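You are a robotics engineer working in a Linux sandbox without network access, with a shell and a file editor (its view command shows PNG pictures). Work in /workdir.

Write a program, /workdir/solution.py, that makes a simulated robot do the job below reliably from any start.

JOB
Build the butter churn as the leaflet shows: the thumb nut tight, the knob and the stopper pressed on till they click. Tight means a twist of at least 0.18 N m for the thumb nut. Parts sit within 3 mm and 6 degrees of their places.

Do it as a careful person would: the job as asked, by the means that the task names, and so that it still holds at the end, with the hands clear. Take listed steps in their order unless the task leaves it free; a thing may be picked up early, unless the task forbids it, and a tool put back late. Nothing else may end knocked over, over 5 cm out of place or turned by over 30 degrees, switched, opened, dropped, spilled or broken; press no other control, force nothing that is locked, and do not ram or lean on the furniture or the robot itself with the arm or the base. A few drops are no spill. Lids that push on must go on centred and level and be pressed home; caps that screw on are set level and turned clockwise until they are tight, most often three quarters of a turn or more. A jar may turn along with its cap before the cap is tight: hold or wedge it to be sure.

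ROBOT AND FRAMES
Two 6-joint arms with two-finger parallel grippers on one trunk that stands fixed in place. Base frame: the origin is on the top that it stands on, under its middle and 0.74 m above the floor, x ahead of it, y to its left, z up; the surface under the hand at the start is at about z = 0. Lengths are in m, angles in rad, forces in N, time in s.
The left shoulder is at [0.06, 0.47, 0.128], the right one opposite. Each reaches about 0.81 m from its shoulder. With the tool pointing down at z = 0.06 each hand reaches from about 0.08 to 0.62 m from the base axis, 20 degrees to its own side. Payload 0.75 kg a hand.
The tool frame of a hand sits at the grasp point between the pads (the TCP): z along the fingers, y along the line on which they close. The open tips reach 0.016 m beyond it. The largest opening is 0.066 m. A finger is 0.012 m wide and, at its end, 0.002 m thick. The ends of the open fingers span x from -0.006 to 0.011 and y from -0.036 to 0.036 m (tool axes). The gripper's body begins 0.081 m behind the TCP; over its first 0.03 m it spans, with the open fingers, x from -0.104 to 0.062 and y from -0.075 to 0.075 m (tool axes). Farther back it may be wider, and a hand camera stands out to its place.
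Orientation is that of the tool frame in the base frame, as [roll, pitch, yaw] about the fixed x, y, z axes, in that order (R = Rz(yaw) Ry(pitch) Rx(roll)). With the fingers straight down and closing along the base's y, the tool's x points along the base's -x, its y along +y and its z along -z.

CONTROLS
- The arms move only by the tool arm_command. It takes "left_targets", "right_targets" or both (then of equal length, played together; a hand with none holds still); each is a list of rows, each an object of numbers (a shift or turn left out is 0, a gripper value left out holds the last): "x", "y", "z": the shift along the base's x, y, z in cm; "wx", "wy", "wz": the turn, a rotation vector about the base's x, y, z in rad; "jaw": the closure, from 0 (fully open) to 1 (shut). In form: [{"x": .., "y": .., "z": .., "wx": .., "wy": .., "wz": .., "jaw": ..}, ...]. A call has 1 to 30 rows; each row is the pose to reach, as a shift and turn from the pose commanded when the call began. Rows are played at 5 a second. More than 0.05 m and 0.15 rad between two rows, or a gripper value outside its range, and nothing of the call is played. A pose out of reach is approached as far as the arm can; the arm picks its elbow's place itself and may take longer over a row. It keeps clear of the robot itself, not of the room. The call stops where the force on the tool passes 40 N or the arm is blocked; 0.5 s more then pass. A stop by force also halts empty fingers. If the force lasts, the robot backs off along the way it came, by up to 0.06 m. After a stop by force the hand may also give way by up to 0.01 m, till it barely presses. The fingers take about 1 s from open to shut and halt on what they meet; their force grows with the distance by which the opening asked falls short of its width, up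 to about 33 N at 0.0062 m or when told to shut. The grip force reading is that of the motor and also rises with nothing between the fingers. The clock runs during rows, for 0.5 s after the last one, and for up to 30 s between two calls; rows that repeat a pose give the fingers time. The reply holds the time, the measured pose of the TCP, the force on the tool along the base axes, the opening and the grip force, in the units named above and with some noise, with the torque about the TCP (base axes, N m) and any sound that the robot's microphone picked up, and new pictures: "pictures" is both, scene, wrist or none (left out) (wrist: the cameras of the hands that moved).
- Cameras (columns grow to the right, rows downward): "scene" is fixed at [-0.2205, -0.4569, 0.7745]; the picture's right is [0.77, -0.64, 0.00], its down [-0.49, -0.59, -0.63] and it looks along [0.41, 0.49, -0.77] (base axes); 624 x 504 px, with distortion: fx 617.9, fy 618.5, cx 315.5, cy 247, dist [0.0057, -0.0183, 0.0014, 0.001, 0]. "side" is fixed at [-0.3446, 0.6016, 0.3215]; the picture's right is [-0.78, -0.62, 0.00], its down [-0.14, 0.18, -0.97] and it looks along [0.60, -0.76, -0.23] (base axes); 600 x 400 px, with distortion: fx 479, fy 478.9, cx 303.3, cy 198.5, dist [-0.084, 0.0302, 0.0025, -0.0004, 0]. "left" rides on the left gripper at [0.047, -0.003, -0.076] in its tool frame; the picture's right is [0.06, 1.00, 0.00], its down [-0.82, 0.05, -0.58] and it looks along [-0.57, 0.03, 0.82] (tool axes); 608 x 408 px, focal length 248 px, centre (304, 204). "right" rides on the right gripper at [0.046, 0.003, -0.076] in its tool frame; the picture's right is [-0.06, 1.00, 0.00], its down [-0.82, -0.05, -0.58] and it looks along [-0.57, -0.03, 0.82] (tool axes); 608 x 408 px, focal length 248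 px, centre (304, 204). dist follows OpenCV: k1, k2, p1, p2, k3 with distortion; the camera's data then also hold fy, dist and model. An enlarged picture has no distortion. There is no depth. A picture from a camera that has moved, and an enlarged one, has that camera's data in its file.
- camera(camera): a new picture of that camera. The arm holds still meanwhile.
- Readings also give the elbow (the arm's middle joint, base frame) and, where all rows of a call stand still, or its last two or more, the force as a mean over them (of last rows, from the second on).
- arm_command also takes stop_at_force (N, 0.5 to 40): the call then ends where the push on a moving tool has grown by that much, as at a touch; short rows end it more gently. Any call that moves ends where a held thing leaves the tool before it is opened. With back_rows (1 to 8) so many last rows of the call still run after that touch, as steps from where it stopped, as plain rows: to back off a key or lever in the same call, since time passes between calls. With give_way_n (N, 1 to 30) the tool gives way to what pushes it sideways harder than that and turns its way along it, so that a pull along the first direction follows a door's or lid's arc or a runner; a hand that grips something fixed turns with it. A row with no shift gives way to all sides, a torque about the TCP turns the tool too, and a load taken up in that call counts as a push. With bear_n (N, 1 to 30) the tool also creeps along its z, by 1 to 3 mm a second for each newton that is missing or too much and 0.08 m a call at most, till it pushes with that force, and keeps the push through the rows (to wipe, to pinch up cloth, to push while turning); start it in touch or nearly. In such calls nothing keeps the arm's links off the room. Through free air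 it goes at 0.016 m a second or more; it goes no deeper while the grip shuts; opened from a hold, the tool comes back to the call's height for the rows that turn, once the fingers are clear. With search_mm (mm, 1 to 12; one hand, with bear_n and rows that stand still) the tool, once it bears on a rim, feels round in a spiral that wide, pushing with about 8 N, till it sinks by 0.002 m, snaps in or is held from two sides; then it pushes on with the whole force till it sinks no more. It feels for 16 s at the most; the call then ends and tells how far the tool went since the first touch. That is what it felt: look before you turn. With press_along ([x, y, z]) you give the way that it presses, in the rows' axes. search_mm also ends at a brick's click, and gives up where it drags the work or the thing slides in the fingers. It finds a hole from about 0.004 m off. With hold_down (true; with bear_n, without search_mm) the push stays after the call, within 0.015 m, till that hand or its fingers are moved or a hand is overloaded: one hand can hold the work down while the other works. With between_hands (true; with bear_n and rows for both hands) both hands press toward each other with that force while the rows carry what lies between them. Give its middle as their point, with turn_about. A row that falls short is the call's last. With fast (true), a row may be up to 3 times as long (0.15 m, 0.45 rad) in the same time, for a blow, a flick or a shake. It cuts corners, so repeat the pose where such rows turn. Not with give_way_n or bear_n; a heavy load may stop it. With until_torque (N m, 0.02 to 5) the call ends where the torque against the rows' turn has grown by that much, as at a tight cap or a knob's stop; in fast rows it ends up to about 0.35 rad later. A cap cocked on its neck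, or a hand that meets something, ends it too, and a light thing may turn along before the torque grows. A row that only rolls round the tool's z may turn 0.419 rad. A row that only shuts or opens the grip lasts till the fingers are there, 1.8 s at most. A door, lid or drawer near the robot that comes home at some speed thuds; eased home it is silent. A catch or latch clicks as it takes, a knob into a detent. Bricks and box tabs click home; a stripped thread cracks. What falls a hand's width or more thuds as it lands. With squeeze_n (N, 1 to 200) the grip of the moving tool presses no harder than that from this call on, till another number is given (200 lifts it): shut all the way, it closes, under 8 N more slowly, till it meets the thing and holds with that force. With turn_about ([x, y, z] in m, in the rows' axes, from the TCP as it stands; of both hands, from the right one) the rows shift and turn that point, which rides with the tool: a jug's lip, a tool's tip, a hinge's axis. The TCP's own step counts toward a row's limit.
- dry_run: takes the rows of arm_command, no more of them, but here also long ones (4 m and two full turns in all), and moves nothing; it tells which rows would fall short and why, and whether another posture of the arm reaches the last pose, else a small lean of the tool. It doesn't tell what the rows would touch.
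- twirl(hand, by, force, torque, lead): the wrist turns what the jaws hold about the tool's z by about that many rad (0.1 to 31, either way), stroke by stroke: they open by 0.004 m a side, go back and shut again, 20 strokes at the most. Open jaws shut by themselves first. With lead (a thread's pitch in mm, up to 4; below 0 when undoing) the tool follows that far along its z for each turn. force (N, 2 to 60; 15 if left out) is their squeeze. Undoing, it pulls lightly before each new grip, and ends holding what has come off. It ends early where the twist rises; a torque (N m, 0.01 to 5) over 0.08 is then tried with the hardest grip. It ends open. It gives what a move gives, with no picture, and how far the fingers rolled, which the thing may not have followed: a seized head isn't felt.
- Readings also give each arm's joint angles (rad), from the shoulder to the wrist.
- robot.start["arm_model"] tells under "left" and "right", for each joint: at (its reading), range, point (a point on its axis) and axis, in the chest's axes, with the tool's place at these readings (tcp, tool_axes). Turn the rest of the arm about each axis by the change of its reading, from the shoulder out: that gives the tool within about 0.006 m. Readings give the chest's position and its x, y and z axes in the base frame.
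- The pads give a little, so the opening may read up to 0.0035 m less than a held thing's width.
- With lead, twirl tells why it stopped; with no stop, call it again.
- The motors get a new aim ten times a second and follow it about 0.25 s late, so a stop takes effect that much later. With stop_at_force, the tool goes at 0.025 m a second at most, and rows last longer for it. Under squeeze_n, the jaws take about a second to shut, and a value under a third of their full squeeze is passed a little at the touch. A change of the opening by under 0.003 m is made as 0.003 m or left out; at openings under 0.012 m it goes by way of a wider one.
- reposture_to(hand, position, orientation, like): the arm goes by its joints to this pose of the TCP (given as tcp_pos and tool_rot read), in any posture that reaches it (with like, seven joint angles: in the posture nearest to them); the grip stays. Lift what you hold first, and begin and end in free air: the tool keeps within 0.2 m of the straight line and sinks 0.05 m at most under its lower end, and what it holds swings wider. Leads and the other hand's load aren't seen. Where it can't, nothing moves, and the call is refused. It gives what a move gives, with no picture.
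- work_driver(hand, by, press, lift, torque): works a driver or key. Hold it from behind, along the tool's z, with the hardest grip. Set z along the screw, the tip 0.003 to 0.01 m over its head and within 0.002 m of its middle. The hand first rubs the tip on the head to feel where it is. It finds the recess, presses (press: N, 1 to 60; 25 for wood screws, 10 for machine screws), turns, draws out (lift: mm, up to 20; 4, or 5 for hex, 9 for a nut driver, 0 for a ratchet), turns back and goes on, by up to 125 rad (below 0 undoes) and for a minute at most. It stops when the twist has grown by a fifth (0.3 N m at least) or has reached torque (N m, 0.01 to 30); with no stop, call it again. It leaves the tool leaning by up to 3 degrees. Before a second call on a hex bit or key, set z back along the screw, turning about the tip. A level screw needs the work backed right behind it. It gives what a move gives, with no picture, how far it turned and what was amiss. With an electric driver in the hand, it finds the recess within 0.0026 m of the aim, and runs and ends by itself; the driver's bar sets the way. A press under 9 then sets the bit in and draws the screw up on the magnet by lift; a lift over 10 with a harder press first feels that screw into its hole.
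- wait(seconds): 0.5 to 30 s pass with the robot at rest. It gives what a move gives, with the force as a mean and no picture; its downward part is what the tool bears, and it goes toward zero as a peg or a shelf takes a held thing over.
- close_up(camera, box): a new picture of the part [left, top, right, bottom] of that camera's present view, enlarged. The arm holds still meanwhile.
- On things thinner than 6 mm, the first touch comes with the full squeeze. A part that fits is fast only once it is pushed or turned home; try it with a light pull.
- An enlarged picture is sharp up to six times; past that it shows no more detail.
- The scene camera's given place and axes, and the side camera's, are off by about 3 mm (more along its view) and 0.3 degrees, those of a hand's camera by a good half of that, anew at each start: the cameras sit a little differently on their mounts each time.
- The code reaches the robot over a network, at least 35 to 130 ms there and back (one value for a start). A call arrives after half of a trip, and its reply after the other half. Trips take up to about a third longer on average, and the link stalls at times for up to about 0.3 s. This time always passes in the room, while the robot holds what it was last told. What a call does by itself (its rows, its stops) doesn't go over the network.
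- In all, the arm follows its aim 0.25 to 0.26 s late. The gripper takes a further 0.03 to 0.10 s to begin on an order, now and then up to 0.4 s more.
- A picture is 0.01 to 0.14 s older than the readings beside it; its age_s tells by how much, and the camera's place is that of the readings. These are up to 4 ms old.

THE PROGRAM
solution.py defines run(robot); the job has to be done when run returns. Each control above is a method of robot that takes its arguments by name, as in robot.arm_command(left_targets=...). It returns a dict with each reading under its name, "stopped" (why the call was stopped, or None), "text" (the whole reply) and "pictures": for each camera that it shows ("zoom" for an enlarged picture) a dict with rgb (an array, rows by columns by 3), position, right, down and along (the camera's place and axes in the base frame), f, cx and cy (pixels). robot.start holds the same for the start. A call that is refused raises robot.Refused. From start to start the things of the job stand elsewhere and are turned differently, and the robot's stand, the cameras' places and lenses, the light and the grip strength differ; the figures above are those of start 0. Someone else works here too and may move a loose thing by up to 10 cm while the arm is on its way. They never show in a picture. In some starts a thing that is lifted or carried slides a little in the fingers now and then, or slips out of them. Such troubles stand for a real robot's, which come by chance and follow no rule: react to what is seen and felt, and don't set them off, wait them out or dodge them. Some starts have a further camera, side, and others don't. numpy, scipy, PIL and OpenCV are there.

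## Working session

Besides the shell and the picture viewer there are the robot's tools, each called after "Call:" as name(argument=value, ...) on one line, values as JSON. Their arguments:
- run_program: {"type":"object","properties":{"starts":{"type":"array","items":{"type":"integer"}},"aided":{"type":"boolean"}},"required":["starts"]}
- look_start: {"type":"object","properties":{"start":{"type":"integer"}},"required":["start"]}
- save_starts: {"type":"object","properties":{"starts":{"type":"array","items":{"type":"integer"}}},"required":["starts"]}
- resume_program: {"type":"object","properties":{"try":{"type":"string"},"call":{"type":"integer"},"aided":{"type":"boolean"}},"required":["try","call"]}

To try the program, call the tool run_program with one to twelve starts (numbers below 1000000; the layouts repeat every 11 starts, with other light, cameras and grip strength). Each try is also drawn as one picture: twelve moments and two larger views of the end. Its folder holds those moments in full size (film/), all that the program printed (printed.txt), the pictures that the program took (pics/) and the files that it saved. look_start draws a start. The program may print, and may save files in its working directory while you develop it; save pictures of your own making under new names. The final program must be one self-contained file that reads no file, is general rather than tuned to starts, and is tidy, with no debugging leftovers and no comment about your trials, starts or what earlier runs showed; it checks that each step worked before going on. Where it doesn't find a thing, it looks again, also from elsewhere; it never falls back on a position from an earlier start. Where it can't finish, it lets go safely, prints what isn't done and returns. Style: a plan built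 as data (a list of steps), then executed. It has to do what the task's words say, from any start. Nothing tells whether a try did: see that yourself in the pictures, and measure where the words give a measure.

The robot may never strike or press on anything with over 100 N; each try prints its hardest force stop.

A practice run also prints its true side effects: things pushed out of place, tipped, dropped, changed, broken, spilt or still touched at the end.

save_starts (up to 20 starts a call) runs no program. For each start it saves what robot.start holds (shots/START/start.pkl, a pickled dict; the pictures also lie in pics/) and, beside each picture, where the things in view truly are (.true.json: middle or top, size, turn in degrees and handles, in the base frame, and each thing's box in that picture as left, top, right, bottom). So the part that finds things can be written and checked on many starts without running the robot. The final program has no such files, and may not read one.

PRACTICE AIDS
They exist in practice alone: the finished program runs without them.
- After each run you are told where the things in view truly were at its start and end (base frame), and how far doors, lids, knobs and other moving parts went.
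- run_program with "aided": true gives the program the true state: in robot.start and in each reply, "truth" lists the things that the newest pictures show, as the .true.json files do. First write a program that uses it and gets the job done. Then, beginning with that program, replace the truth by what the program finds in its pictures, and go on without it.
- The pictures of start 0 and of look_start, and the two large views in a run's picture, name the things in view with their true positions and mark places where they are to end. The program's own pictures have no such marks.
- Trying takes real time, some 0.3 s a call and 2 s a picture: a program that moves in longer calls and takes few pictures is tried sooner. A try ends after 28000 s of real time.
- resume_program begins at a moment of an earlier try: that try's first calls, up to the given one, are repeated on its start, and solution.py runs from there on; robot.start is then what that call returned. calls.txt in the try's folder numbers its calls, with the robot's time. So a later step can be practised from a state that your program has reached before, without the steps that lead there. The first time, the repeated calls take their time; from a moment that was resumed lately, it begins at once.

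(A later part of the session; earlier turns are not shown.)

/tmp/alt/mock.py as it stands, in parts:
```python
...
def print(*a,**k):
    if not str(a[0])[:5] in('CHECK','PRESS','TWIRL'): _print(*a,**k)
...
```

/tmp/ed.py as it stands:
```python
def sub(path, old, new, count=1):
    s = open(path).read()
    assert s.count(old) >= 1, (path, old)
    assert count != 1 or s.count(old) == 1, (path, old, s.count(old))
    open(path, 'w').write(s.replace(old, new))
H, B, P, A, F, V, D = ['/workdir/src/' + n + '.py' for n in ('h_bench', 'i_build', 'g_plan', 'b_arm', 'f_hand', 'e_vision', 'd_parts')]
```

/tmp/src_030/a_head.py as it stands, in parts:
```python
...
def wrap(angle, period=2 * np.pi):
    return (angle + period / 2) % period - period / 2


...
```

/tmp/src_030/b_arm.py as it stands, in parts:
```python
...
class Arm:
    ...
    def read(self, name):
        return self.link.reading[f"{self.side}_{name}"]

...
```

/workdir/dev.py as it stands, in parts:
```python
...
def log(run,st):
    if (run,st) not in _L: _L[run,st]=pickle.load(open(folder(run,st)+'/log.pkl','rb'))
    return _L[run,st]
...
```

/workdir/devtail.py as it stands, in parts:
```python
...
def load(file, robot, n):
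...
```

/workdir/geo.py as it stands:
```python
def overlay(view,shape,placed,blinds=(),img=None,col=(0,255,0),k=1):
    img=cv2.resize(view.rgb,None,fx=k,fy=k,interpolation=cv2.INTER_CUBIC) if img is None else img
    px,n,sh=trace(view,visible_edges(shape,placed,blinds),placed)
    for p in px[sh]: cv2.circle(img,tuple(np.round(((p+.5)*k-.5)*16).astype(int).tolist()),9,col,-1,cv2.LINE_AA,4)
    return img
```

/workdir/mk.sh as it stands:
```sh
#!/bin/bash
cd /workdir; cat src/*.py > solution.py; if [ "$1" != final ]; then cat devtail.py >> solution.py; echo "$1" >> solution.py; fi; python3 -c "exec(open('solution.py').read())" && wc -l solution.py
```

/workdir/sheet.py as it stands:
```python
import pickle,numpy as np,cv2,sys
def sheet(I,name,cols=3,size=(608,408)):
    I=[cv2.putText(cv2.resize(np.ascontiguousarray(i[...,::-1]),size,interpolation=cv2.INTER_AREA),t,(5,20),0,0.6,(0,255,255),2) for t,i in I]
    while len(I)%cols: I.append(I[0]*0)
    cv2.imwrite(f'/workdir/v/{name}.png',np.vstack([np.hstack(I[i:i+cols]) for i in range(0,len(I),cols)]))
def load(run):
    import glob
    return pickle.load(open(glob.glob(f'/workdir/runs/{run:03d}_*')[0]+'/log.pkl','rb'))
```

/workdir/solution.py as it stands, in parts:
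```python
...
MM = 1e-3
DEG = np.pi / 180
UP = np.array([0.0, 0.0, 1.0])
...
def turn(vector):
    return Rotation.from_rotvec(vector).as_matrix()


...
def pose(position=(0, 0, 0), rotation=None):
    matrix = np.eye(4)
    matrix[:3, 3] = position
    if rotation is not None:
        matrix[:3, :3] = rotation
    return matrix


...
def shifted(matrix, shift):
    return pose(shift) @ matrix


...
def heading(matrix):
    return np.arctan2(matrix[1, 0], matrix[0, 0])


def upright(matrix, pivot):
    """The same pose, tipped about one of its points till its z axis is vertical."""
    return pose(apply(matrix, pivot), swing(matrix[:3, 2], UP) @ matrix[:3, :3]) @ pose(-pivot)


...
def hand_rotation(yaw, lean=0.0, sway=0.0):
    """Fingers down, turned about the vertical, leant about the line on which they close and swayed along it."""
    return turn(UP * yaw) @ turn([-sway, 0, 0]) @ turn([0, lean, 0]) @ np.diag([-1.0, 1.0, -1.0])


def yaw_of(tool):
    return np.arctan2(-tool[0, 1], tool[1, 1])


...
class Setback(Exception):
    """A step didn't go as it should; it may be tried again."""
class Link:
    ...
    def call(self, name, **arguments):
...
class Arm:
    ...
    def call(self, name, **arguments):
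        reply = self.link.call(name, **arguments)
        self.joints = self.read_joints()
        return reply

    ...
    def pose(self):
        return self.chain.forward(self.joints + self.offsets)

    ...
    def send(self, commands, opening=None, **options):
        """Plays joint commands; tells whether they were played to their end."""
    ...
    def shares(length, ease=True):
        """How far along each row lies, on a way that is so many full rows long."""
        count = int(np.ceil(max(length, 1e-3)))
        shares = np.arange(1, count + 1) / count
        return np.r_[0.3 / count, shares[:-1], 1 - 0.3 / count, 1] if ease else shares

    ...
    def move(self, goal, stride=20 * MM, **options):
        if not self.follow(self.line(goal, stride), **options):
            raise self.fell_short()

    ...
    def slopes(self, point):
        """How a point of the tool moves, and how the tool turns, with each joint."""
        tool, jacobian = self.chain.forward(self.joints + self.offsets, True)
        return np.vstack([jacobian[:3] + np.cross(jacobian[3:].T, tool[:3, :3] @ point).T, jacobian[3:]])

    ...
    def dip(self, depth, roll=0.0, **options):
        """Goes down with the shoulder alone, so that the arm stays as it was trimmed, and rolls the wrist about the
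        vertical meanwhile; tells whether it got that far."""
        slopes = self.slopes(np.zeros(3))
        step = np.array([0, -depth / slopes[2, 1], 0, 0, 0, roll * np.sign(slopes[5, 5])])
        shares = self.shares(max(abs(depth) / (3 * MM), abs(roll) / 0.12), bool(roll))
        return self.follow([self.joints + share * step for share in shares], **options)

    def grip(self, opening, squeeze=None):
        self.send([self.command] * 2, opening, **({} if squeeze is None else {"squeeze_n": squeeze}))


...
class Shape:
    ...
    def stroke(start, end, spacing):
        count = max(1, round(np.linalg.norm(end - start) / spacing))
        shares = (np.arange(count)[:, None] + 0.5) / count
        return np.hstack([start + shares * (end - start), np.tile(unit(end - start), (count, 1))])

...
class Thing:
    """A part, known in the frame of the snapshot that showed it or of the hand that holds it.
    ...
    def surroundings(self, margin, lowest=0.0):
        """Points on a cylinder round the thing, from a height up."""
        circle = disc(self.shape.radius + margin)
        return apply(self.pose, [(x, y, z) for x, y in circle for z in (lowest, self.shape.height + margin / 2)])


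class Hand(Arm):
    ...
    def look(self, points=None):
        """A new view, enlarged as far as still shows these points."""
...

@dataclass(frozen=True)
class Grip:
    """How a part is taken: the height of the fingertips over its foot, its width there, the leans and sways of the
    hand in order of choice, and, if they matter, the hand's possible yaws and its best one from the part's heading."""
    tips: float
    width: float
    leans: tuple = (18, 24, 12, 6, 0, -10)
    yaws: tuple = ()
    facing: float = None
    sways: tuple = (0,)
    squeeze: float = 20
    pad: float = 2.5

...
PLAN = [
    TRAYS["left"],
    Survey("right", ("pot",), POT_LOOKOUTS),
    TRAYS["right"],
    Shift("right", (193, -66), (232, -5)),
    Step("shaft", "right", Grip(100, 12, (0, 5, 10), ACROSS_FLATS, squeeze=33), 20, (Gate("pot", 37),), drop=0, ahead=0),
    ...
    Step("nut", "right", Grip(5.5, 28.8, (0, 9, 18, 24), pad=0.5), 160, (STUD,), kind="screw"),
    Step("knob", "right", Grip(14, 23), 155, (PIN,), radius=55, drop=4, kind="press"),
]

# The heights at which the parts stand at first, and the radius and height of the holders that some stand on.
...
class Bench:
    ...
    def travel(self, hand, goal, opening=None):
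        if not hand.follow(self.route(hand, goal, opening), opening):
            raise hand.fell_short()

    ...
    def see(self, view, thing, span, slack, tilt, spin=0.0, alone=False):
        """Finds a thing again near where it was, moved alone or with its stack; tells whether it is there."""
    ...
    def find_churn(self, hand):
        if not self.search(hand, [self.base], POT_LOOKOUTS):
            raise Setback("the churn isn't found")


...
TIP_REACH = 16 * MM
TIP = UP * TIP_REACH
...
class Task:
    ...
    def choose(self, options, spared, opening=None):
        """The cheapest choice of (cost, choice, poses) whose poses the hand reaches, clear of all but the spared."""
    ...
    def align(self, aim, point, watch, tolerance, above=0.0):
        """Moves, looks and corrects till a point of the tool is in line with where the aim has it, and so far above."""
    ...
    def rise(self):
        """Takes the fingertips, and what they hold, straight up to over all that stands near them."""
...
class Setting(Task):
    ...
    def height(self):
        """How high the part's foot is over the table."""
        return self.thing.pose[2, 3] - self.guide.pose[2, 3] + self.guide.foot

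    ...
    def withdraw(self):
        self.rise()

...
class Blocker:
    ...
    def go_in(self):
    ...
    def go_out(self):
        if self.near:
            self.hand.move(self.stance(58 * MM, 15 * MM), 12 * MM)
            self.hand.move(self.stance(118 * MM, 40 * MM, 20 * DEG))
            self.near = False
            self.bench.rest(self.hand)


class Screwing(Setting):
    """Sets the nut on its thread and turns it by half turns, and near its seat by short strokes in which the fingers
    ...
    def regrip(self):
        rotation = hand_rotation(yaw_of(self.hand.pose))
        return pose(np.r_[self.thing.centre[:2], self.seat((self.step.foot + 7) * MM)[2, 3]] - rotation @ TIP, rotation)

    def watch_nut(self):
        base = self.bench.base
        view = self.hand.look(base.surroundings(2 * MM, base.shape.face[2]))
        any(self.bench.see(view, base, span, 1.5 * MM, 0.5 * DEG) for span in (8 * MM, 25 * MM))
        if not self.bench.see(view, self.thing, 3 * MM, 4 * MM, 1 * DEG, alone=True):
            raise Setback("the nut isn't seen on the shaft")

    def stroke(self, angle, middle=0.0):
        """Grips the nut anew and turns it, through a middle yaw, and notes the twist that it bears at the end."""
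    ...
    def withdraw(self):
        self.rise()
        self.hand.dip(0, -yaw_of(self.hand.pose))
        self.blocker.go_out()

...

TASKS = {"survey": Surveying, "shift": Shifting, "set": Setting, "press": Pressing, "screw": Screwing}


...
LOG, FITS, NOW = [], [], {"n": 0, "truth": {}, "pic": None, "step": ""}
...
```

```bash
cd /workdir; python3 - <<'EOF'
exec(open('/workdir/dev.py').read())
N={'churn pot':'pot','churn shaft':'shaft','wooden dasher':'dasher','churn lid':'lid','white bush':'bush','red crank':'crank','steel washer':'washer','thumb nut':'nut','black knob':'knob'}
for run,st in ((26,803),):
    L=log(run,st)['log']; prev=None; cur={}
    for e in L:
        if e['step'] in('washer','nut','knob') and 'truth' in e['r'] and e['name'] in('camera','close_up'):
            T={N[t['name']]:t for t in e['r']['truth'] if t['name'] in N and (t['centre'][2]>0.05)}; cur.update(T)
            if not all(k in T for k in('shaft','crank')): continue
            p=np.array(cur['pot']['centre']); o=lambda k: tuple(np.round((np.array(cur[k]['centre'])-p)[:2]*1e3).astype(int).tolist()) if k in cur else None
            s=f"{e['step']} lid {o('lid')} bush {o('bush')} washer {o('washer')} shaft t{T['shaft']['tilt']} crank yaw {T['crank']['yaw']} rel {int(wrap(T['crank']['yaw']-T['shaft']['yaw'],60))} t{T['crank']['tilt']} nut z {cur.get('nut',{}).get('centre',[0,0,0])[2]}"
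            if s!=prev: print(e['n'],s)
            prev=s
    print(json.dumps(L[-1]['r'].get('truth',[{}])[0]) if 'truth' in L[-1]['r'] else '', [k for k in cur['crank']]); print(cur['crank'])
EOF
ls shots/0/pics; python3 -c "
import json; d=json.load(open('/workdir/shots/0/pics/000_scene.true.json')); print(type(d), d.keys() if isinstance(d,dict) else [t['name'] for t in d])"
```

```text
495 washer lid (1, -1) bush (1, -1) washer None shaft t0 crank yaw -62.0 rel 0 t6 nut z 0
506 washer lid (1, -1) bush (1, -1) washer (-63, -289) shaft t0 crank yaw -62.0 rel 0 t6 nut z 0
511 washer lid (1, -1) bush (1, -1) washer (31, 4) shaft t0 crank yaw -62.0 rel 0 t6 nut z 0
517 washer lid (1, -1) bush (1, -1) washer (1, 0) shaft t0 crank yaw -62.0 rel 0 t6 nut z 0
520 washer lid (1, -1) bush (1, -1) washer (1, -1) shaft t0 crank yaw -62.0 rel 0 t6 nut z 0
522 washer lid (1, -1) bush (1, -1) washer (2, 1) shaft t0 crank yaw -62.0 rel 0 t6 nut z 0
526 washer lid (1, -1) bush (1, -1) washer (2, -2) shaft t1 crank yaw -62.0 rel 0 t6 nut z 0
532 nut lid (1, -1) bush (1, -1) washer (2, -2) shaft t1 crank yaw -62.0 rel 0 t6 nut z 0
541 nut lid (1, -1) bush (1, -1) washer (2, -2) shaft t1 crank yaw -62.0 rel 0 t6 nut z 0.055
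546 nut lid (1, -1) bush (1, -1) washer (2, -2) shaft t1 crank yaw -62.0 rel 0 t6 nut z 0.185
552 nut lid (1, -1) bush (1, -1) washer (2, -2) shaft t1 crank yaw -62.0 rel 0 t6 nut z 0.189
558 nut lid (1, -1) bush (1, -1) washer (2, -2) shaft t1 crank yaw -62.0 rel 0 t6 nut z 0.183
562 nut lid (1, -1) bush (1, -1) washer (2, -2) shaft t1 crank yaw -62.0 rel 0 t6 nut z 0.184
564 nut lid (1, -1) bush (1, -1) washer (2, -1) shaft t1 crank yaw -60.0 rel 0 t6 nut z 0.173
570 nut lid (1, 0) bush (1, 0) washer (0, -1) shaft t0 crank yaw -144.0 rel 0 t6 nut z 0.173
583 nut lid (1, -1) bush (1, 0) washer (1, 1) shaft t0 crank yaw 92.0 rel 3 t4 nut z 0.173
587 nut lid (1, -1) bush (1, 0) washer (0, 1) shaft t0 crank yaw 92.0 rel 2 t5 nut z 0.173
592 nut lid (0, 0) bush (-1, 0) washer (-1, 0) shaft t1 crank yaw 91.0 rel 11 t1 nut z 0.173
596 nut lid (1, 0) bush (0, 0) washer (0, 0) shaft t1 crank yaw 91.0 rel 10 t1 nut z 0.173
601 nut lid (1, 0) bush (0, 0) washer (0, 0) shaft t0 crank yaw 91.0 rel 11 t1 nut z 0.172
609 nut lid (-2, 0) bush (-2, 0) washer (-3, 0) shaft t2 crank yaw 89.0 rel 11 t2 nut z 0.172
612 nut lid (-2, 0) bush (-2, 0) washer (-3, 1) shaft t2 crank yaw 89.0 rel 10 t2 nut z 0.172
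617 nut lid (-1, 0) bush (-1, 1) washer (-2, 1) shaft t1 crank yaw 90.0 rel 11 t1 nut z 0.171
627 nut lid (-1, 1) bush (-1, 1) washer (-2, 1) shaft t1 crank yaw 89.0 rel 11 t1 nut z 0.171
630 nut lid (-1, 1) bush (-1, 1) washer (-2, 1) shaft t1 crank yaw 89.0 rel 10 t1 nut z 0.171
635 nut lid (-1, 0) bush (-1, 0) washer (-1, 0) shaft t1 crank yaw 89.0 rel 10 t1 nut z 0.17
642 nut lid (-1, 0) bush (-1, 0) washer (-1, 1) shaft t1 crank yaw 89.0 rel 11 t1 nut z 0.17
645 nut lid (-1, 0) bush (-1, 0) washer (-1, 1) shaft t1 crank yaw 89.0 rel 10 t1 nut z 0.17
650 nut lid (-1, 0) bush (-1, 0) washer (-2, 1) shaft t2 crank yaw 89.0 rel 11 t2 nut z 0.169
652 nut lid (-1, 0) bush (-1, 0) washer (-2, 0) shaft t1 crank yaw 89.0 rel 11 t2 nut z 0.169
657 nut lid (-1, 0) bush (-1, 0) washer (-2, 1) shaft t1 crank yaw 89.0 rel 11 t1 nut z 0.169
660 nut lid (-1, 0) bush (-1, 0) washer (-2, 1) shaft t1 crank yaw 89.0 rel 10 t1 nut z 0.169
665 nut lid (-1, 0) bush (-1, 0) washer (-2, 1) shaft t1 crank yaw 89.0 rel 11 t1 nut z 0.168
669 nut lid (-1, 0) bush (-1, 0) washer (-1, 1) shaft t1 crank yaw 89.0 rel 10 t1 nut z 0.168
675 nut lid (-1, 0) bush (-1, 1) washer (-1, 1) shaft t1 crank yaw 89.0 rel 10 t1 nut z 0.168
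688 nut lid (0, 1) bush (0, 2) washer (0, 3) shaft t1 crank yaw 91.0 rel 11 t2 nut z 0.167
692 nut lid (0, 1) bush (0, 2) washer (0, 3) shaft t1 crank yaw 91.0 rel 10 t2 nut z 0.167
697 nut lid (0, 1) bush (0, 2) washer (1, 3) shaft t1 crank yaw 92.0 rel 11 t1 nut z 0.167
702 nut lid (0, 1) bush (0, 2) washer (1, 3) shaft t1 crank yaw 91.0 rel 12 t1 nut z 0.167
711 nut lid (-1, 1) bush (-1, 2) washer (0, 3) shaft t1 crank yaw 92.0 rel 12 t1 nut z 0.167
729 knob lid (0, 2) bush (1, 1) washer (1, 0) shaft t0 crank yaw -39.0 rel 12 t0 nut z 0.167
767 knob lid (1, -1) bush (2, -1) washer (3, -2) shaft t2 crank yaw -33.0 rel 11 t2 nut z 0.167
773 knob lid (1, -1) bush (2, -1) washer (3, -2) shaft t2 crank yaw -32.0 rel 12 t2 nut z 0.167
781 knob lid (1, 1) bush (2, 1) washer (3, 0) shaft t2 crank yaw -30.0 rel 12 t2 nut z 0.167
{"name": "churn pot", "centre": [0.203, -0.032, 0.058], "size": [0.14, 0.14, 0.116], "yaw": -96.0, "tilt": 0, "foot_top_z": [0.0, 0.116]} ['name', 'centre', 'size', 'yaw', 'tilt', 'foot_top_z']
{'name': 'red crank', 'centre': [0.229, -0.044, 0.156], 'size': [0.076, 0.022, 0.024], 'yaw': -30.0, 'tilt': 2, 'foot_top_z': [0.143, 0.169]}
000_left.json
000_left.png
000_left.true.json
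000_right.json
000_right.png
000_right.true.json
000_scene.json
000_scene.png
000_scene.true.json
000_side.json
000_side.png
000_side.true.json
<class 'dict'> dict_keys(['time_s', 'things'])
```

View /workdir/runs/030_start1206/film.png

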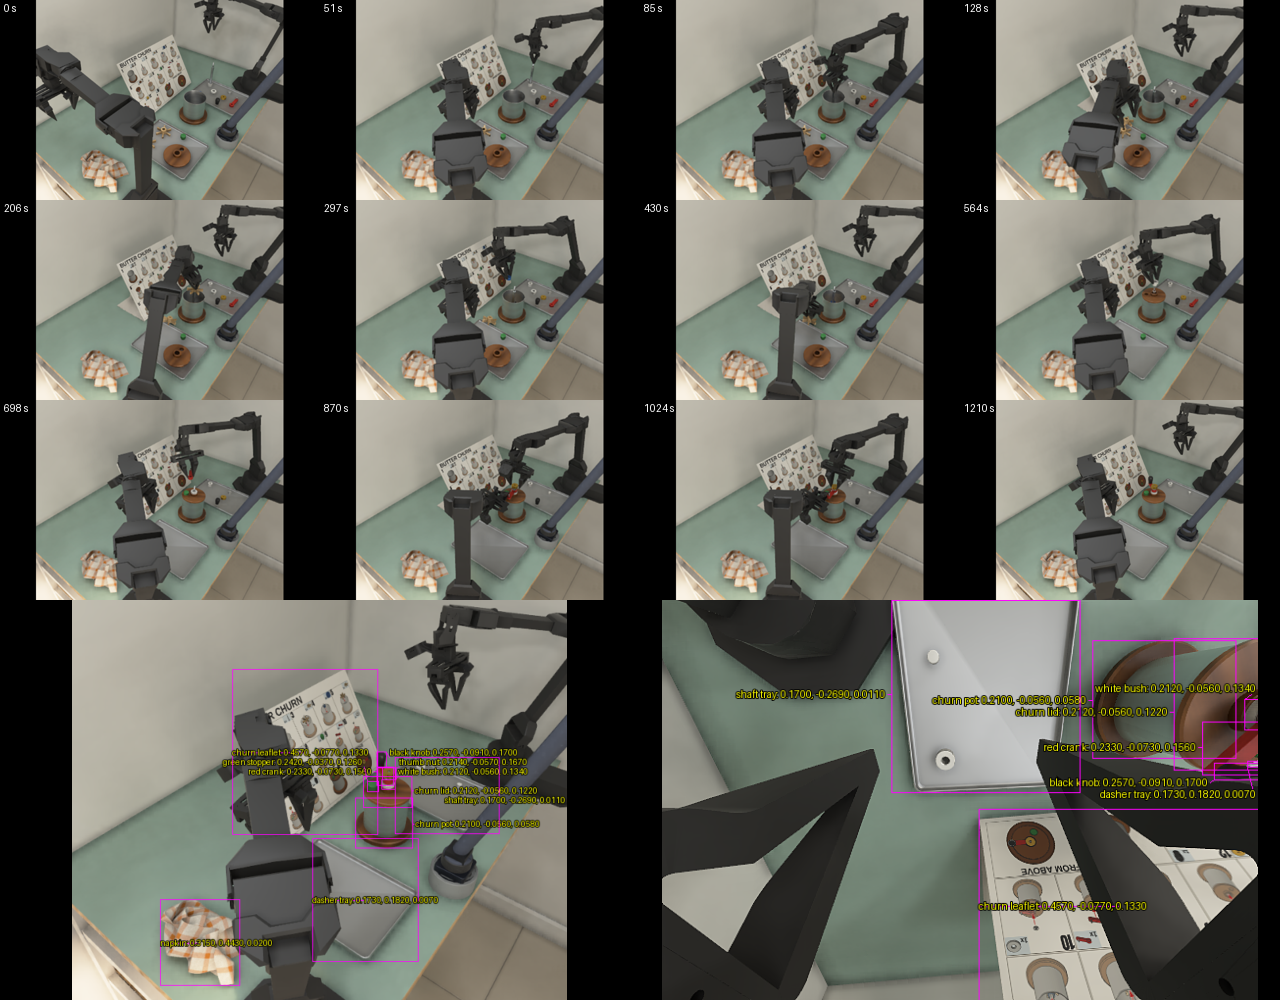

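```bash
cd /workdir && cat res.py; sed -n 80,259p src/b_arm.py; ls runs/026_start803 | grep state; grep -n "^== knob" runs/026_start80[0-4]/debug.txt; sed -n '720,732p' runs/026_start803/calls.txt | cut -c1-120
```

```text
# res.py [last=part] run:start:part ...  -> builds solution.py that resumes at any of these
import sys,glob,pickle,base64,subprocess,json
S=[];last=None
for a in sys.argv[1:]:
    if a.startswith('last='): last=a[5:].replace('_',' '); continue
    run,st,part=a.split(':'); d=glob.glob(f'/workdir/runs/{int(run):03d}_start{st}')[0]
    f=sorted(glob.glob(f'{d}/state_{part}_*.pkl'))[0]; n=int(f[:-4].split('_')[-1])
    r=[e for e in pickle.load(open(d+'/log.pkl','rb'))['log'] if e['n']==n][0]['r']
    S.append((list(map(float,[*r['left_tcp_pos'],*r['right_tcp_pos']])),n,part.replace('_',' '),base64.b64encode(open(f,'rb').read()).decode())); print(d.split('/')[-1],'call',n,'t',r['clock'])
subprocess.run(['./mk.sh',''],cwd='/workdir'); open('/workdir/solution.py','a').write(f'RESUME = lambda robot: resume(robot, {S!r}, {last!r})\n')
class Arm:
    """Moves one arm. Its true joint angles are the read ones plus offsets. Each joint's command leads its goal
    by that joint's friction band, whose middle and width are learnt on the way."""

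    def __init__(self, link, side):
        self.link, self.side = link, side
        self.chain = Chain(link.robot.start, side)
        self.offsets = np.zeros(6)
        self.band = np.stack([np.zeros(6), HALF_DEADBAND], 1)
        self.band_doubt = np.array([np.diag([0.01, 0.25 * half]) ** 2 for half in HALF_DEADBAND])
        self.joints = self.command = self.read_joints()

    def read(self, name):
        return self.link.reading[f"{self.side}_{name}"]

    def read_joints(self):
        """The joint angles, made finer by the tool's read pose."""
        joints = np.array(self.read("joint angles"))[JOINTS]
        finer = self.chain.solve(pose(self.read("tcp_pos"), Rotation.from_euler("xyz", self.read("tool_rot")).as_matrix()), joints)
        return joints if finer is None or np.abs(finer - joints).max() > 0.004 else finer

    def call(self, name, **arguments):
        reply = self.link.call(name, **arguments)
        self.joints = self.read_joints()
        return reply

    @property
    def pose(self):
        return self.chain.forward(self.joints + self.offsets)

    @property
    def opening(self):
        return self.read("grip_width")

    def solve(self, goal, near=None, margin=0.0):
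        """Read joint angles that truly bring the tool to the goal, or None."""
        joints = self.chain.solve(goal, self.chain.upright_posture(goal) if near is None else near + self.offsets)
        if joints is None:
            return None
        joints = joints - self.offsets
        if near is None:
            joints = wrap(joints)
        low, high = self.chain.limits.T
        return joints if ((joints > low + margin) & (joints < high - margin)).all() else None

    @staticmethod
    def strain(joints):
        """A cost that grows as the waist or the wrist nears its limit or the elbow straightens."""
        return 30 * max(joints[0] - WAIST_LIMIT + 0.07, 0) + 5 * max(0.65 - joints[2], 0) + 10 * max(abs(joints[5]) - 2.7, 0)

    def rows(self, commands, jaw=None):
        origin = self.chain.forward(self.command)
        rows = []
        for command in commands:
            goal = self.chain.forward(command)
            values = np.r_[100 * (goal[:3, 3] - origin[:3, 3]), turn_vector(goal[:3, :3] @ origin[:3, :3].T)]
            rows.append(dict(zip(("x", "y", "z", "wx", "wy", "wz"), values.tolist())))
            if jaw is not None:
                rows[-1]["jaw"] = float(jaw)
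        return rows

    def send(self, commands, opening=None, **options):
        """Plays joint commands; tells whether they were played to their end."""
        jaw = None if opening is None else np.clip(1 - opening / WIDEST, 0, 1)
        reply = self.call("arm_command", **{f"{self.side}_targets": self.rows(commands, jaw)}, **options)
        if reply["stopped"] or "out of reach" in reply["text"] or "bear_n" in options:
            self.forget_command()
        else:
            self.command = np.array(commands[-1])
        return not reply["stopped"] and "out of reach" not in reply["text"]

    def forget_command(self):
        self.command = self.joints
        self.band[:, 0] = 0
        self.band_doubt[:, 0, 0] += 0.015 ** 2

    def follow(self, path, opening=None, learn=True, **options):
        """Goes through a list of read joint angles."""
        steps = np.diff(np.vstack([self.joints, path]), axis=0)
        travel = np.abs(steps).sum(0)
        signs = np.sign(steps) * (travel > 1.0e-3)
        commands = np.array(path) + self.band[:, 0] + self.band[:, 1] * signs
        for first in range(0, len(commands), 30):
            if not self.send(commands[first:first + 30], opening, **options):
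                return False
        if learn:
            self.learn_band(signs[-1], travel)
        return True

    def learn_band(self, signs, travel):
        lead = self.command - self.joints
        for j in np.flatnonzero(signs):
            doubt = self.band_doubt[j]
            doubt += np.diag([0.001 + 0.04 * min(travel.max(), 0.8), 0.0003 + 0.002 * min(travel[j], 0.4)]) ** 2
            row = np.array([1.0, signs[j]])
            gain = doubt @ row / (row @ doubt @ row + 0.0018 ** 2)
            self.band[j] += gain * (lead[j] - row @ self.band[j])
            doubt -= np.outer(gain, row @ doubt)
        self.band[:, 1] = np.clip(self.band[:, 1], 0.3 * HALF_DEADBAND, 2.0 * HALF_DEADBAND)

    @staticmethod
    def shares(length, ease=True):
        """How far along each row lies, on a way that is so many full rows long."""
        count = int(np.ceil(max(length, 1e-3)))
        shares = np.arange(1, count + 1) / count
        return np.r_[0.3 / count, shares[:-1], 1 - 0.3 / count, 1] if ease else shares

    def line(self, goal, stride, joints=None):
        """Joint angles along the straight line to a pose."""
        joints = self.joints if joints is None else joints
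        origin = self.chain.forward(joints + self.offsets)
        shift = goal[:3, 3] - origin[:3, 3]
        spin = turn_vector(goal[:3, :3] @ origin[:3, :3].T)
        length = max(np.linalg.norm(shift) / stride, np.linalg.norm(spin) / 0.06)
        path = []
        for share in self.shares(length, np.linalg.norm(shift) > 12 * MM):
            joints = self.solve(pose(origin[:3, 3] + share * shift, turn(share * spin) @ origin[:3, :3]), joints, -0.005)
            if joints is None:
                raise Setback(f"the {self.side} arm can't reach {np.round(goal[:3, 3], 3)}")
            path.append(joints)
        return path

    def arc(self, start, end):
        """Joint angles along the way on which all joints turn evenly."""
        jacobians = [self.chain.forward(start + share * (end - start), True)[1] for share in (0, 0.5, 1)]
        speeds = np.abs(np.linalg.norm((np.array(jacobians) @ (end - start)).reshape(3, 2, 3), axis=2)).max(0)
        return [start + share * (end - start) for share in self.shares(max(speeds[0] / 0.03, speeds[1] / 0.11))]

    def permits(self, path):
        """Whether the robot itself finds the whole path within reach."""
        rows = self.rows(path[(len(path) - 1) % 3::3][-30:])
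        return "every row is in reach" in self.link.call("dry_run", **{f"{self.side}_targets": rows})["text"]

    def move(self, goal, stride=20 * MM, **options):
        if not self.follow(self.line(goal, stride), **options):
            raise self.fell_short()

    def fell_short(self):
        return Setback(f"the {self.side} arm fell short: {self.link.reading['stopped'] or 'out of reach'}")

    def slopes(self, point):
        """How a point of the tool moves, and how the tool turns, with each joint."""
        tool, jacobian = self.chain.forward(self.joints + self.offsets, True)
        return np.vstack([jacobian[:3] + np.cross(jacobian[3:].T, tool[:3, :3] @ point).T, jacobian[3:]])

    def miss(self, point, goal):
        """The shift in x and y and the turn about z that would be left, were the shoulder alone to bring
        a point of the tool to the height that it has in the goal."""
        error = np.r_[apply(goal, point) - apply(self.pose, point), turn_vector(goal[:3, :3] @ self.pose[:3, :3].T)]
        drop = self.slopes(point)[:, 1]
        return (error - drop * error[2] / drop[2])[[0, 1, 5]]

    def shake(self, command, size, stride, fading, count):
        """Lets the wrist swing ever less about a command, going round by stride in each row."""
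        phases = stride * np.arange(count) + 45 * DEG
        swings = size * fading ** np.arange(count)[:, None] * np.c_[np.zeros((count, 3)), np.cos(phases), np.sin(phases), 0 * phases]
        return self.send(list(command + swings) + [command])

    def trim(self, point, goal, tolerance):
        """Takes out the miss with the wrist alone, shaking it so that it doesn't stick."""
        for _ in range(3):
            miss = self.miss(point, goal)
            miss[2] *= abs(miss[2]) > 2 * DEG
            if np.linalg.norm(miss[:2]) < tolerance and not miss[2]:
                return
            step = np.linalg.solve(self.slopes(point)[[0, 1, 5], 3:], miss)
            step *= min(1, 0.05 / np.abs(step[:2]).max())
            if self.shake(self.joints + self.band[:, 0] + np.r_[0, 0, 0, step], 0.023, np.pi, 0.8, 9):
                self.band[:, 0] = self.command - self.joints

    def dip(self, depth, roll=0.0, **options):
        """Goes down with the shoulder alone, so that the arm stays as it was trimmed, and rolls the wrist about the
        vertical meanwhile; tells whether it got that far."""
        slopes = self.slopes(np.zeros(3))
        step = np.array([0, -depth / slopes[2, 1], 0, 0, 0, roll * np.sign(slopes[5, 5])])
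        shares = self.shares(max(abs(depth) / (3 * MM), abs(roll) / 0.12), bool(roll))
        return self.follow([self.joints + share * step for share in shares], **options)

    def grip(self, opening, squeeze=None):
        self.send([self.command] * 2, opening, **({} if squeeze is None else {"squeeze_n": squeeze}))
state_bush_334.pkl
state_crank_451.pkl
state_knob_724.pkl
state_lid_265.pkl
state_lower_dasher_89.pkl
state_nut_527.pkl
state_shaft_49.pkl
state_spacer_167.pkl
state_stopper_387.pkl
state_upper_dasher_216.pkl
state_washer_490.pkl
runs/026_start800/debug.txt:686:== knob #638 t 1070.8 offsets [ 0.  -0.1 -0.1  4.2 -1.7  2.5]
runs/026_start801/debug.txt:748:== knob #756 t 1038.4 offsets [ 0.  -0.2  0.3  3.8 -3.7 -0.4]
runs/026_start801/debug.txt:789:== knob #916 t 1092.7 offsets [ 0.  -0.2  0.3  3.8 -3.7 -0.4]
runs/026_start801/debug.txt:831:== knob #1077 t 1147.3 offsets [ 0.  -0.2  0.3  3.8 -3.7 -0.4]
runs/026_start801/debug.txt:874:== knob #1239 t 1200.7 offsets [ 0.  -0.2  0.3  3.8 -3.7 -0.4]
runs/026_start801/debug.txt:915:== knob #1399 t 1255.3 offsets [ 0.  -0.2  0.3  3.8 -3.7 -0.4]
runs/026_start801/debug.txt:958:== knob #1561 t 1310.0 offsets [ 0.  -0.2  0.3  3.8 -3.7 -0.4]
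runs/026_start801/debug.txt:1000:== knob #1722 t 1364.6 offsets [ 0.  -0.2  0.3  3.8 -3.7 -0.4]
runs/026_start801/debug.txt:1042:== knob #1883 t 1418.9 offsets [ 0.  -0.2  0.3  3.8 -3.7 -0.4]
runs/026_start802/debug.txt:696:== knob #642 t 990.2 offsets [ 0.   0.2 -0.2 -0.6 -0.4  5. ]
runs/026_start803/debug.txt:753:== knob #723 t 1145.8 offsets [-0.  -0.2 -0.1 -0.   0.9 -0.1]
runs/026_start804/debug.txt:673:== knob #630 t 946.4 offsets [-0.   0.2  0.1  4.  -1.2  4.4]
720 1139.4 s arm_command
721 1141.4 s arm_command
722 1142.8 s arm_command
723 1145.8 s arm_command
724 1146.8 s wait
725 1147.3 s dry_run
726 1147.4 s dry_run
727 1147.6 s dry_run
728 1151.5 s arm_command
729 1151.6 s close_up
730 1153.3 s arm_command
731 1155.9 s arm_command
732 1156.0 s close_up
```

```bash
cd /workdir && cat > /tmp/e32.py <<'EOF'
exec(open('/tmp/ed.py').read())
sub(P, '''@dataclass(frozen=True)
class Gate:''', '''@dataclass(frozen=True)
class Nudge:
    """The press on the knob leans the shaft toward the crank and takes the lid along by its play. The lid is pushed
    back so far, and has to go at least so far."""
    hand: str
    push: float
    least: float
    kind = "nudge"


@dataclass(frozen=True)
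class Gate:''')
sub(P, '''drop=4, kind="press"),
]''', '''drop=4, kind="press"),
    Nudge("right", 6, 2),
]''')
sub(B, '''TASKS = {"survey": Surveying, "shift": Shifting, "set": Setting, "press": Pressing, "screw": Screwing}
''', '''class Nudging(Task):
    """Pushes the lid by its rim, from the crank's side, with the shut fingers, so that the shaft stands upright."""

    GAP, EDGE = 8 * MM, np.array([8.3 * MM, 0, TIP_REACH])

    def __init__(self, bench, step):
        super().__init__(bench, step, "lid")

    def beside_rim(self, angle, lean, out, rise=0.0):
        rotation = hand_rotation(angle, lean)
        edge = self.thing.centre + turn(UP * angle)[:, 0] * (self.thing.shape.radius + out) + UP * (rise - 6 * MM)
        return pose(edge - rotation @ self.EDGE, rotation)

    def watch_lid(self):
        view = self.hand.look(self.thing.surroundings(4 * MM, self.thing.shape.face[2]))
        if not any(self.bench.see(view, self.thing, span, 3 * MM, 1 * DEG) for span in (8 * MM, 25 * MM)):
            raise Setback("the lid isn't seen beside the fingers")

    def perform(self):
        bench, hand, lid = self.bench, self.hand, self.thing
        crank, options = heading(bench.things["crank"].pose), []
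        for aside, lean in itertools.product(np.array([-25, 25, -40, 40]) * DEG, np.array([25, 30, 35]) * DEG):
            goals = [self.beside_rim(crank + aside, lean, *place) for place in ((30 * MM, 50 * MM), (self.GAP, 0))]
            options.append((3 * abs(aside) + 3 * lean, (crank + aside, lean), goals))
        stance = self.choose(options, [part for part in bench.stack if part.name != "knob"], 0.0)
        bench.travel(hand, self.beside_rim(*stance, 30 * MM, 50 * MM), 0.0)
        self.watch_lid()
        self.align(lambda: self.beside_rim(*stance, self.GAP), lambda: self.EDGE, self.watch_lid, 2 * MM)
        start, before = hand.pose, lid.centre
        hand.move(self.beside_rim(*stance, -self.step.push * MM), 3 * MM, learn=False)
        hand.move(start, 5 * MM, learn=False)
        self.watch_lid()
        self.rise()
        if (before - lid.centre) @ turn(UP * stance[0])[:, 0] < self.step.least * MM:
            raise Setback("the lid hasn't moved back")

    def recover(self):
        self.rise()
        self.bench.find_churn(self.hand)


TASKS = {"survey": Surveying, "shift": Shifting, "set": Setting, "press": Pressing, "screw": Screwing, "nudge": Nudging}
''')
EOF
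python3 /tmp/e32.py; cat > exp_play.py <<'EOF'
Thing.astray = False
def report(bench, tag):
    T = {}
    for cam in ("scene", "right"):
        bench.link.call("camera", camera=cam)
        T.update({k: v[0] for k, v in NOW["truth"].items()})
    g = lambda k, f: T[k][f] if k in T else np.nan
    o = lambda k: np.round((np.array(T[k]["centre"]) - T["pot"]["centre"])[:2] * 1e3).astype(int).tolist() if k in T and "pot" in T else None
    h = bench.hands["right"]
    print(f"R {tag} hand {yaw_of(h.pose) / DEG:.0f} nut {g('nut', 'yaw')} shaft {g('shaft', 'yaw')} crank {g('crank', 'yaw')} rel {wrap(g('crank', 'yaw') - g('shaft', 'yaw'), 60)} nut-shaft {(g('nut', 'yaw') - g('shaft', 'yaw')) % 360}"
          f" tq {h.read('wrist_torque')[2]} pot {g('pot', 'centre')} lid {o('lid')} nut {o('nut')} tilt {g('shaft', 'tilt')}/{g('crank', 'tilt')}")
_execute = execute
def execute(bench, plan):
    t = Screwing(bench, next(p for p in PLAN if getattr(p, "part", "") == "nut")); hand = t.hand
    report(bench, "start")
    if PLAY:
        bench.travel(hand, shifted(t.regrip(), UP * 25 * MM), t.opening)
        t.align(t.regrip, lambda: TIP, t.watch_nut, 2.5 * MM, 25 * MM)
        t.blocker.go_in()
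        hand.dip(0, -50 * DEG - yaw_of(hand.pose), learn=False); t.watch_nut()
        t.align(t.regrip, lambda: TIP, t.watch_nut, 1.5 * MM)
        hand.grip(0, 200)
        hand.dip(0, 80 * DEG, learn=False, until_torque=0.15); report(bench, "near")
        for k in range(20):
            hand.dip(0, 4 * DEG, learn=False); report(bench, k)
            if hand.read("wrist_torque")[2] < -0.3: break
        hand.grip(t.opening); report(bench, "open")
        t.blocker.go_out()
        t.stroke(t.CRANK_HEADING - t.blocker.angle + 20 * DEG); t.withdraw(); report(bench, "back")
    _execute(bench, plan[:-1]); report(bench, "knob on")
    _execute(bench, plan[-1:]); report(bench, "nudged")
PLAY = True
EOF
python3 res.py 26:804:knob && cat exp_play.py >> solution.py && python3 -c "exec(open('solution.py').read())" && python3 mock.py 0 2>&1 | tail -3 | cut -c1-600
```

```text
2124 solution.py
026_start804 call 631 t 947.5
0 12: drag yaw 90 shaft 29/0/0>-0|lower d 28/18/0>60|spacer -60/18/0>1|upper d 28/18/0>60|lid -32/20/0>75 h15|bush -0/18/0>1|stopper 20/18/0>37|crank -66/24/3>-35 h-60|washer -0/18/0>1|nut 40/0/0>0|knob -0/18/0>1|clock 495 pics 173 cpu 12
```

Call:
resume_program(try="026_start804", call=631, aided=true)

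```text
start 804: the program ran to its end; ended at 1095 s after 131 calls; force stops 0; side effects: none; picture: runs/031_start804/film.png
truly, at the start (base frame, m): churn pot middle [0.19, -0.036, 0.058], turned -80.0 degrees; churn shaft middle [0.26, -0.311, 0.081], turned -88.0 degrees; wooden dasher middle [0.249, 0.24, 0.016], turned -86.0 degrees; blue spacer middle [0.257, -0.201, 0.011], turned -88.0 degrees; wooden dasher middle [0.243, 0.143, 0.016], turned -86.0 degrees; churn lid middle [0.114, 0.208, 0.018], turned -86.0 degrees; white bush middle [0.204, -0.258, 0.014], turned -88.0 degrees; red crank middle [0.077, -0.257, 0.016], turned -88.0 degrees; steel washer middle [0.139, -0.322, 0.016], turned -88.0 degrees; green stopper middle [0.155, 0.113, 0.016], turned -86.0 degrees; thumb nut middle [0.139, -0.255, 0.012], turned -88.0 degrees; black knob middle [0.142, -0.198, 0.021], turned -88.0 degrees; napkin middle [0.315, 0.443, 0.02], its own corners [[0.324, 0.457, 0.001], [0.218, 0.387, 0.003], [0.215, 0.483, 0.008], [0.319, 0.418, 0.054]], 19% lying open; shaft tray middle [0.169, -0.259, 0.011], turned -88.0 degrees; dasher tray middle [0.17, 0.186, 0.007], turned -86.0 degrees; churn leaflet middle [0.474, -0.049, 0.133], turned -86.0 degrees
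truly, at the end (base frame, m): churn pot middle [0.204, -0.035, 0.058], turned -82.0 degrees; churn shaft middle [0.204, -0.035, 0.097], turned -43.0 degrees; wooden dasher middle [0.204, -0.035, 0.055], turned -44.0 degrees; blue spacer middle [0.204, -0.034, 0.074], turned -6.0 degrees; wooden dasher middle [0.204, -0.035, 0.093], turned 17.0 degrees; churn lid middle [0.204, -0.034, 0.122], turned 29.0 degrees; white bush middle [0.204, -0.034, 0.134], turned -100.0 degrees; red crank middle [0.227, -0.048, 0.157], turned -31.0 degrees; steel washer middle [0.204, -0.035, 0.158], turned -53.0 degrees; green stopper middle [0.234, -0.017, 0.126], turned -74.0 degrees; thumb nut middle [0.205, -0.035, 0.167], turned -126.0 degrees; black knob middle [0.252, -0.063, 0.172], turned -86.0 degrees; shaft tray middle [0.169, -0.259, 0.011], turned -88.0 degrees; dasher tray middle [0.17, 0.186, 0.007], turned -86.0 degrees; napkin middle [0.315, 0.443, 0.02], its own corners [[0.324, 0.457, 0.001], [0.218, 0.387, 0.003], [0.215, 0.483, 0.008], [0.319, 0.418, 0.054]], 19% lying open; churn leaflet middle [0.474, -0.049, 0.133], turned -86.0 degrees
R start hand -0 nut -131.0 shaft -47.0 crank -35.0 rel 12.0 nut-shaft 276.0 tq -0.02 pot [0.204, -0.037, 0.058] lid [1, 1] nut [1, 0] tilt 1/1
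R near hand 30 nut -51.0 shaft 34.0 crank 46.0 rel 12.0 nut-shaft 275.0 tq -0.05 pot [0.204, -0.037, 0.058] lid [1, 1] nut [3, 3] tilt 1/1
R 0 hand 33 nut -47.0 shaft 37.0 crank 49.0 rel 12.0 nut-shaft 276.0 tq -0.05 pot [0.204, -0.037, 0.058] lid [1, 1] nut [3, 3] tilt 2/2
R 1 hand 37 nut -43.0 shaft 42.0 crank 53.0 rel 11.0 nut-shaft 275.0 tq -0.04 pot [0.204, -0.036, 0.058] lid [1, 1] nut [4, 2] tilt 2/2
R 2 hand 41 nut -39.0 shaft 45.0 crank 57.0 rel 12.0 nut-shaft 276.0 tq -0.04 pot [0.204, -0.036, 0.058] lid [2, 1] nut [4, 2] tilt 2/2
R 3 hand 45 nut -35.0 shaft 49.0 crank 61.0 rel 12.0 nut-shaft 276.0 tq -0.06 pot [0.204, -0.035, 0.058] lid [2, 0] nut [4, 1] tilt 2/2
R 4 hand 48 nut -32.0 shaft 51.0 crank 63.0 rel 12.0 nut-shaft 277.0 tq -0.32 pot [0.204, -0.035, 0.058] lid [2, 0] nut [5, 1] tilt 2/2
R open hand 49 nut -34.0 shaft 49.0 crank 61.0 rel 12.0 nut-shaft 277.0 tq -0.02 pot [0.204, -0.035, 0.058] lid [2, 0] nut [3, 1] tilt 1/1
R back hand 0 nut -127.0 shaft -44.0 crank -32.0 rel 12.0 nut-shaft 277.0 tq 0.01 pot [0.204, -0.035, 0.058] lid [2, 0] nut [3, -1] tilt 1/1
R knob on hand 0 nut -126.0 shaft -43.0 crank -31.0 rel 12.0 nut-shaft 277.0 tq -0.03 pot [0.204, -0.035, 0.058] lid [2, -1] nut [3, -2] tilt 2/2
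R nudged hand 1 nut -126.0 shaft -43.0 crank -31.0 rel 12.0 nut-shaft 277.0 tq -0.06 pot [0.204, -0.035, 0.058] lid [0, 1] nut [1, 0] tilt 0/0
end #762 t None
```

```bash
cd /workdir; python3 - <<'EOF'
s=open('/workdir/exp_play.py').read()
head=s.split("_execute = execute")[0]
open('/workdir/exp_push.py','w').write(head+'''
def pushed_stroke(t, mode, amount, angle=-np.pi):
    hand = t.hand
    hand.dip(-2 * MM, -angle / 2 - yaw_of(hand.pose), learn=False); t.watch_nut()
    t.align(t.regrip, lambda: TIP, t.watch_nut, 1.5 * MM)
    hand.grip(0, 200); z = hand.pose[2, 3]
    if mode == "dip":
        hand.dip(amount * MM, learn=False); f0 = hand.read("contact_force")[2]
        step = np.array([0, 0, 0, 0, 0, angle * np.sign(hand.slopes(np.zeros(3))[5, 5])])
        hand.send([hand.command + s * step for s in hand.shares(abs(angle) / 0.12)], until_torque=0.28)
    else:
        hand.send([hand.command] * 5, bear_n=amount, press_along=[0, 0, -1], hold_down=True); f0 = hand.read("contact_force")[2]
        step = np.array([0, 0, 0, 0, 0, angle * np.sign(hand.slopes(np.zeros(3))[5, 5])])
        hand.send([hand.command + s * step for s in hand.shares(abs(angle) / 0.12)], bear_n=amount, press_along=[0, 0, -1])
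    report(t.bench, f"{mode} {amount} F {f0}/{hand.read('contact_force')[2]} sank {(z - hand.pose[2, 3]) / MM:.1f} h {t.height() / MM:.1f}")
    hand.grip(t.opening)
def _fasten(t):
    report(t.bench, "start")
    for mode, amount in TESTS: pushed_stroke(t, mode, amount)
Screwing.fasten = _fasten
TESTS = [("dip", 2), ("dip", 2), ("dip", 5), ("dip", 8), ("dip", 12), ("bear", 6), ("bear", 12), ("bear", 18)]
''')
EOF
python3 res.py last=nut 26:804:nut && cat exp_push.py >> solution.py && python3 -c "exec(open('solution.py').read())"
```

```text
2124 solution.py
026_start804 call 463 t 577.9
```

Call:
resume_program(try="026_start804", call=463, aided=true)

```text
start 804: the program ran to its end; ended at 810 s after 138 calls; force stops 0; side effects: none; picture: runs/032_start804/film.png
truly, at the start (base frame, m): churn pot middle [0.19, -0.036, 0.058], turned -80.0 degrees; churn shaft middle [0.26, -0.311, 0.081], turned -88.0 degrees; wooden dasher middle [0.249, 0.24, 0.016], turned -86.0 degrees; blue spacer middle [0.257, -0.201, 0.011], turned -88.0 degrees; wooden dasher middle [0.243, 0.143, 0.016], turned -86.0 degrees; churn lid middle [0.114, 0.208, 0.018], turned -86.0 degrees; white bush middle [0.204, -0.258, 0.014], turned -88.0 degrees; red crank middle [0.077, -0.257, 0.016], turned -88.0 degrees; steel washer middle [0.139, -0.322, 0.016], turned -88.0 degrees; green stopper middle [0.155, 0.113, 0.016], turned -86.0 degrees; thumb nut middle [0.139, -0.255, 0.012], turned -88.0 degrees; black knob middle [0.142, -0.198, 0.021], turned -88.0 degrees; napkin middle [0.315, 0.443, 0.02], its own corners [[0.324, 0.457, 0.001], [0.218, 0.387, 0.003], [0.215, 0.483, 0.008], [0.319, 0.418, 0.054]], 19% lying open; shaft tray middle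 [0.169, -0.259, 0.011], turned -88.0 degrees; dasher tray middle [0.17, 0.186, 0.007], turned -86.0 degrees; churn leaflet middle [0.474, -0.049, 0.133], turned -86.0 degrees
truly, at the end (base frame, m): churn pot middle [0.21, -0.077, 0.058], turned -72.0 degrees; churn shaft middle [0.209, -0.077, 0.097], turned 96.0 degrees; wooden dasher middle [0.21, -0.077, 0.055], turned 102.0 degrees; blue spacer middle [0.21, -0.077, 0.074], turned 143.0 degrees; wooden dasher middle [0.209, -0.077, 0.093], turned 159.0 degrees; churn lid middle [0.209, -0.078, 0.122], turned 46.0 degrees; white bush middle [0.209, -0.077, 0.134], turned 5.0 degrees; red crank middle [0.206, -0.05, 0.155], turned 97.0 degrees; steel washer middle [0.208, -0.076, 0.159], turned 68.0 degrees; green stopper middle [0.233, -0.052, 0.126], turned -58.0 degrees; thumb nut middle [0.209, -0.076, 0.17], turned -119.0 degrees; black knob middle [0.149, -0.204, 0.021], turned -92.0 degrees; shaft tray middle [0.173, -0.268, 0.011], turned -92.0 degrees; dasher tray middle [0.17, 0.186, 0.007], turned -86.0 degrees; napkin middle [0.315, 0.443, 0.02], its own corners [[0.324, 0.457, 0.001], [0.218, 0.387, 0.003], [0.215, 0.483, 0.008], [0.319, 0.418, 0.054]], 19% lying open; churn leaflet middle [0.474, -0.049, 0.133], turned -86.0 degrees
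R start hand -90 nut -138.0 shaft -139.0 crank -139.0 rel 0.0 nut-shaft 1.0 tq 0.02 pot [0.205, -0.037, 0.058] lid [0, 0] nut [-1, 0] tilt 0/5
R dip 2 F 5.0/3.2 sank 0.7 h 166.6 hand -90 nut 43.0 shaft -144.0 crank -144.0 rel 0.0 nut-shaft 187.0 tq 0.1 pot [0.205, -0.037, 0.058] lid [0, -1] nut [-1, -2] tilt 1/6
R dip 2 F 3.0/1.2 sank 1.1 h 166.3 hand -89 nut -136.0 shaft -155.0 crank -155.0 rel 0.0 nut-shaft 19.0 tq 0.07 pot [0.205, -0.037, 0.058] lid [-1, -1] nut [-2, -3] tilt 2/7
R dip 5 F 10.6/11.1 sank 0.8 h 166.2 hand -89 nut 45.0 shaft -158.0 crank -158.0 rel 0.0 nut-shaft 203.0 tq 0.05 pot [0.205, -0.037, 0.058] lid [-1, -1] nut [-2, -4] tilt 2/7
R dip 8 F 10.0/10.0 sank 1.3 h 165.4 hand -90 nut -136.0 shaft -161.0 crank -160.0 rel 1.0 nut-shaft 25.0 tq 0.06 pot [0.205, -0.037, 0.058] lid [-1, -1] nut [-2, -2] tilt 1/6
R dip 12 F 14.8/13.9 sank 1.3 h 165.1 hand -90 nut 44.0 shaft -163.0 crank -163.0 rel 0.0 nut-shaft 207.0 tq 0.03 pot [0.205, -0.037, 0.058] lid [-1, -1] nut [-1, -1] tilt 1/6
R bear 6 F 10.7/21.2 sank 1.5 h 164.3 hand -90 nut -135.0 shaft -169.0 crank -169.0 rel 0.0 nut-shaft 34.0 tq 0.02 pot [0.205, -0.037, 0.058] lid [-1, -1] nut [-1, -3] tilt 1/6
R bear 12 F 15.8/21.3 sank 5.2 h 163.9 hand -93 nut -168.0 shaft -18.0 crank -18.0 rel 0.0 nut-shaft 210.0 tq 0.0 pot [0.205, -0.037, 0.058] lid [1, 0] nut [1, 0] tilt 1/7
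R bear 18 F 20.5/26.7 sank 12.1 h 163.2 hand -91 nut -167.0 shaft 56.0 crank 41.0 rel -15.0 nut-shaft 137.0 tq 0.13 pot [0.205, -0.037, 0.058] lid [0, -1] nut [2, -3] tilt 2/3
end #601 t 809.7
```

```bash
cd /workdir; python3 - <<'EOF'
s=open('/workdir/exp_push.py').read()
s=s.split("def _fasten")[0]+'''def _fasten(t):
    report(t.bench, "start")
    for _ in range(16):
        if t.height() < 161.7 * MM: break
        pushed_stroke(t, "dip", 6)
    for _ in range(8): pushed_stroke(t, "dip", 6, -np.pi / 2)
    for _ in range(3): pushed_stroke(t, "dip", 6, -np.pi)
Screwing.fasten = _fasten
'''
open('/workdir/exp_push.py','w').write(s)
EOF
python3 res.py last=nut 26:804:nut && cat exp_push.py >> solution.py && python3 -c "exec(open('solution.py').read())"
```

```text
2124 solution.py
026_start804 call 463 t 577.9
```

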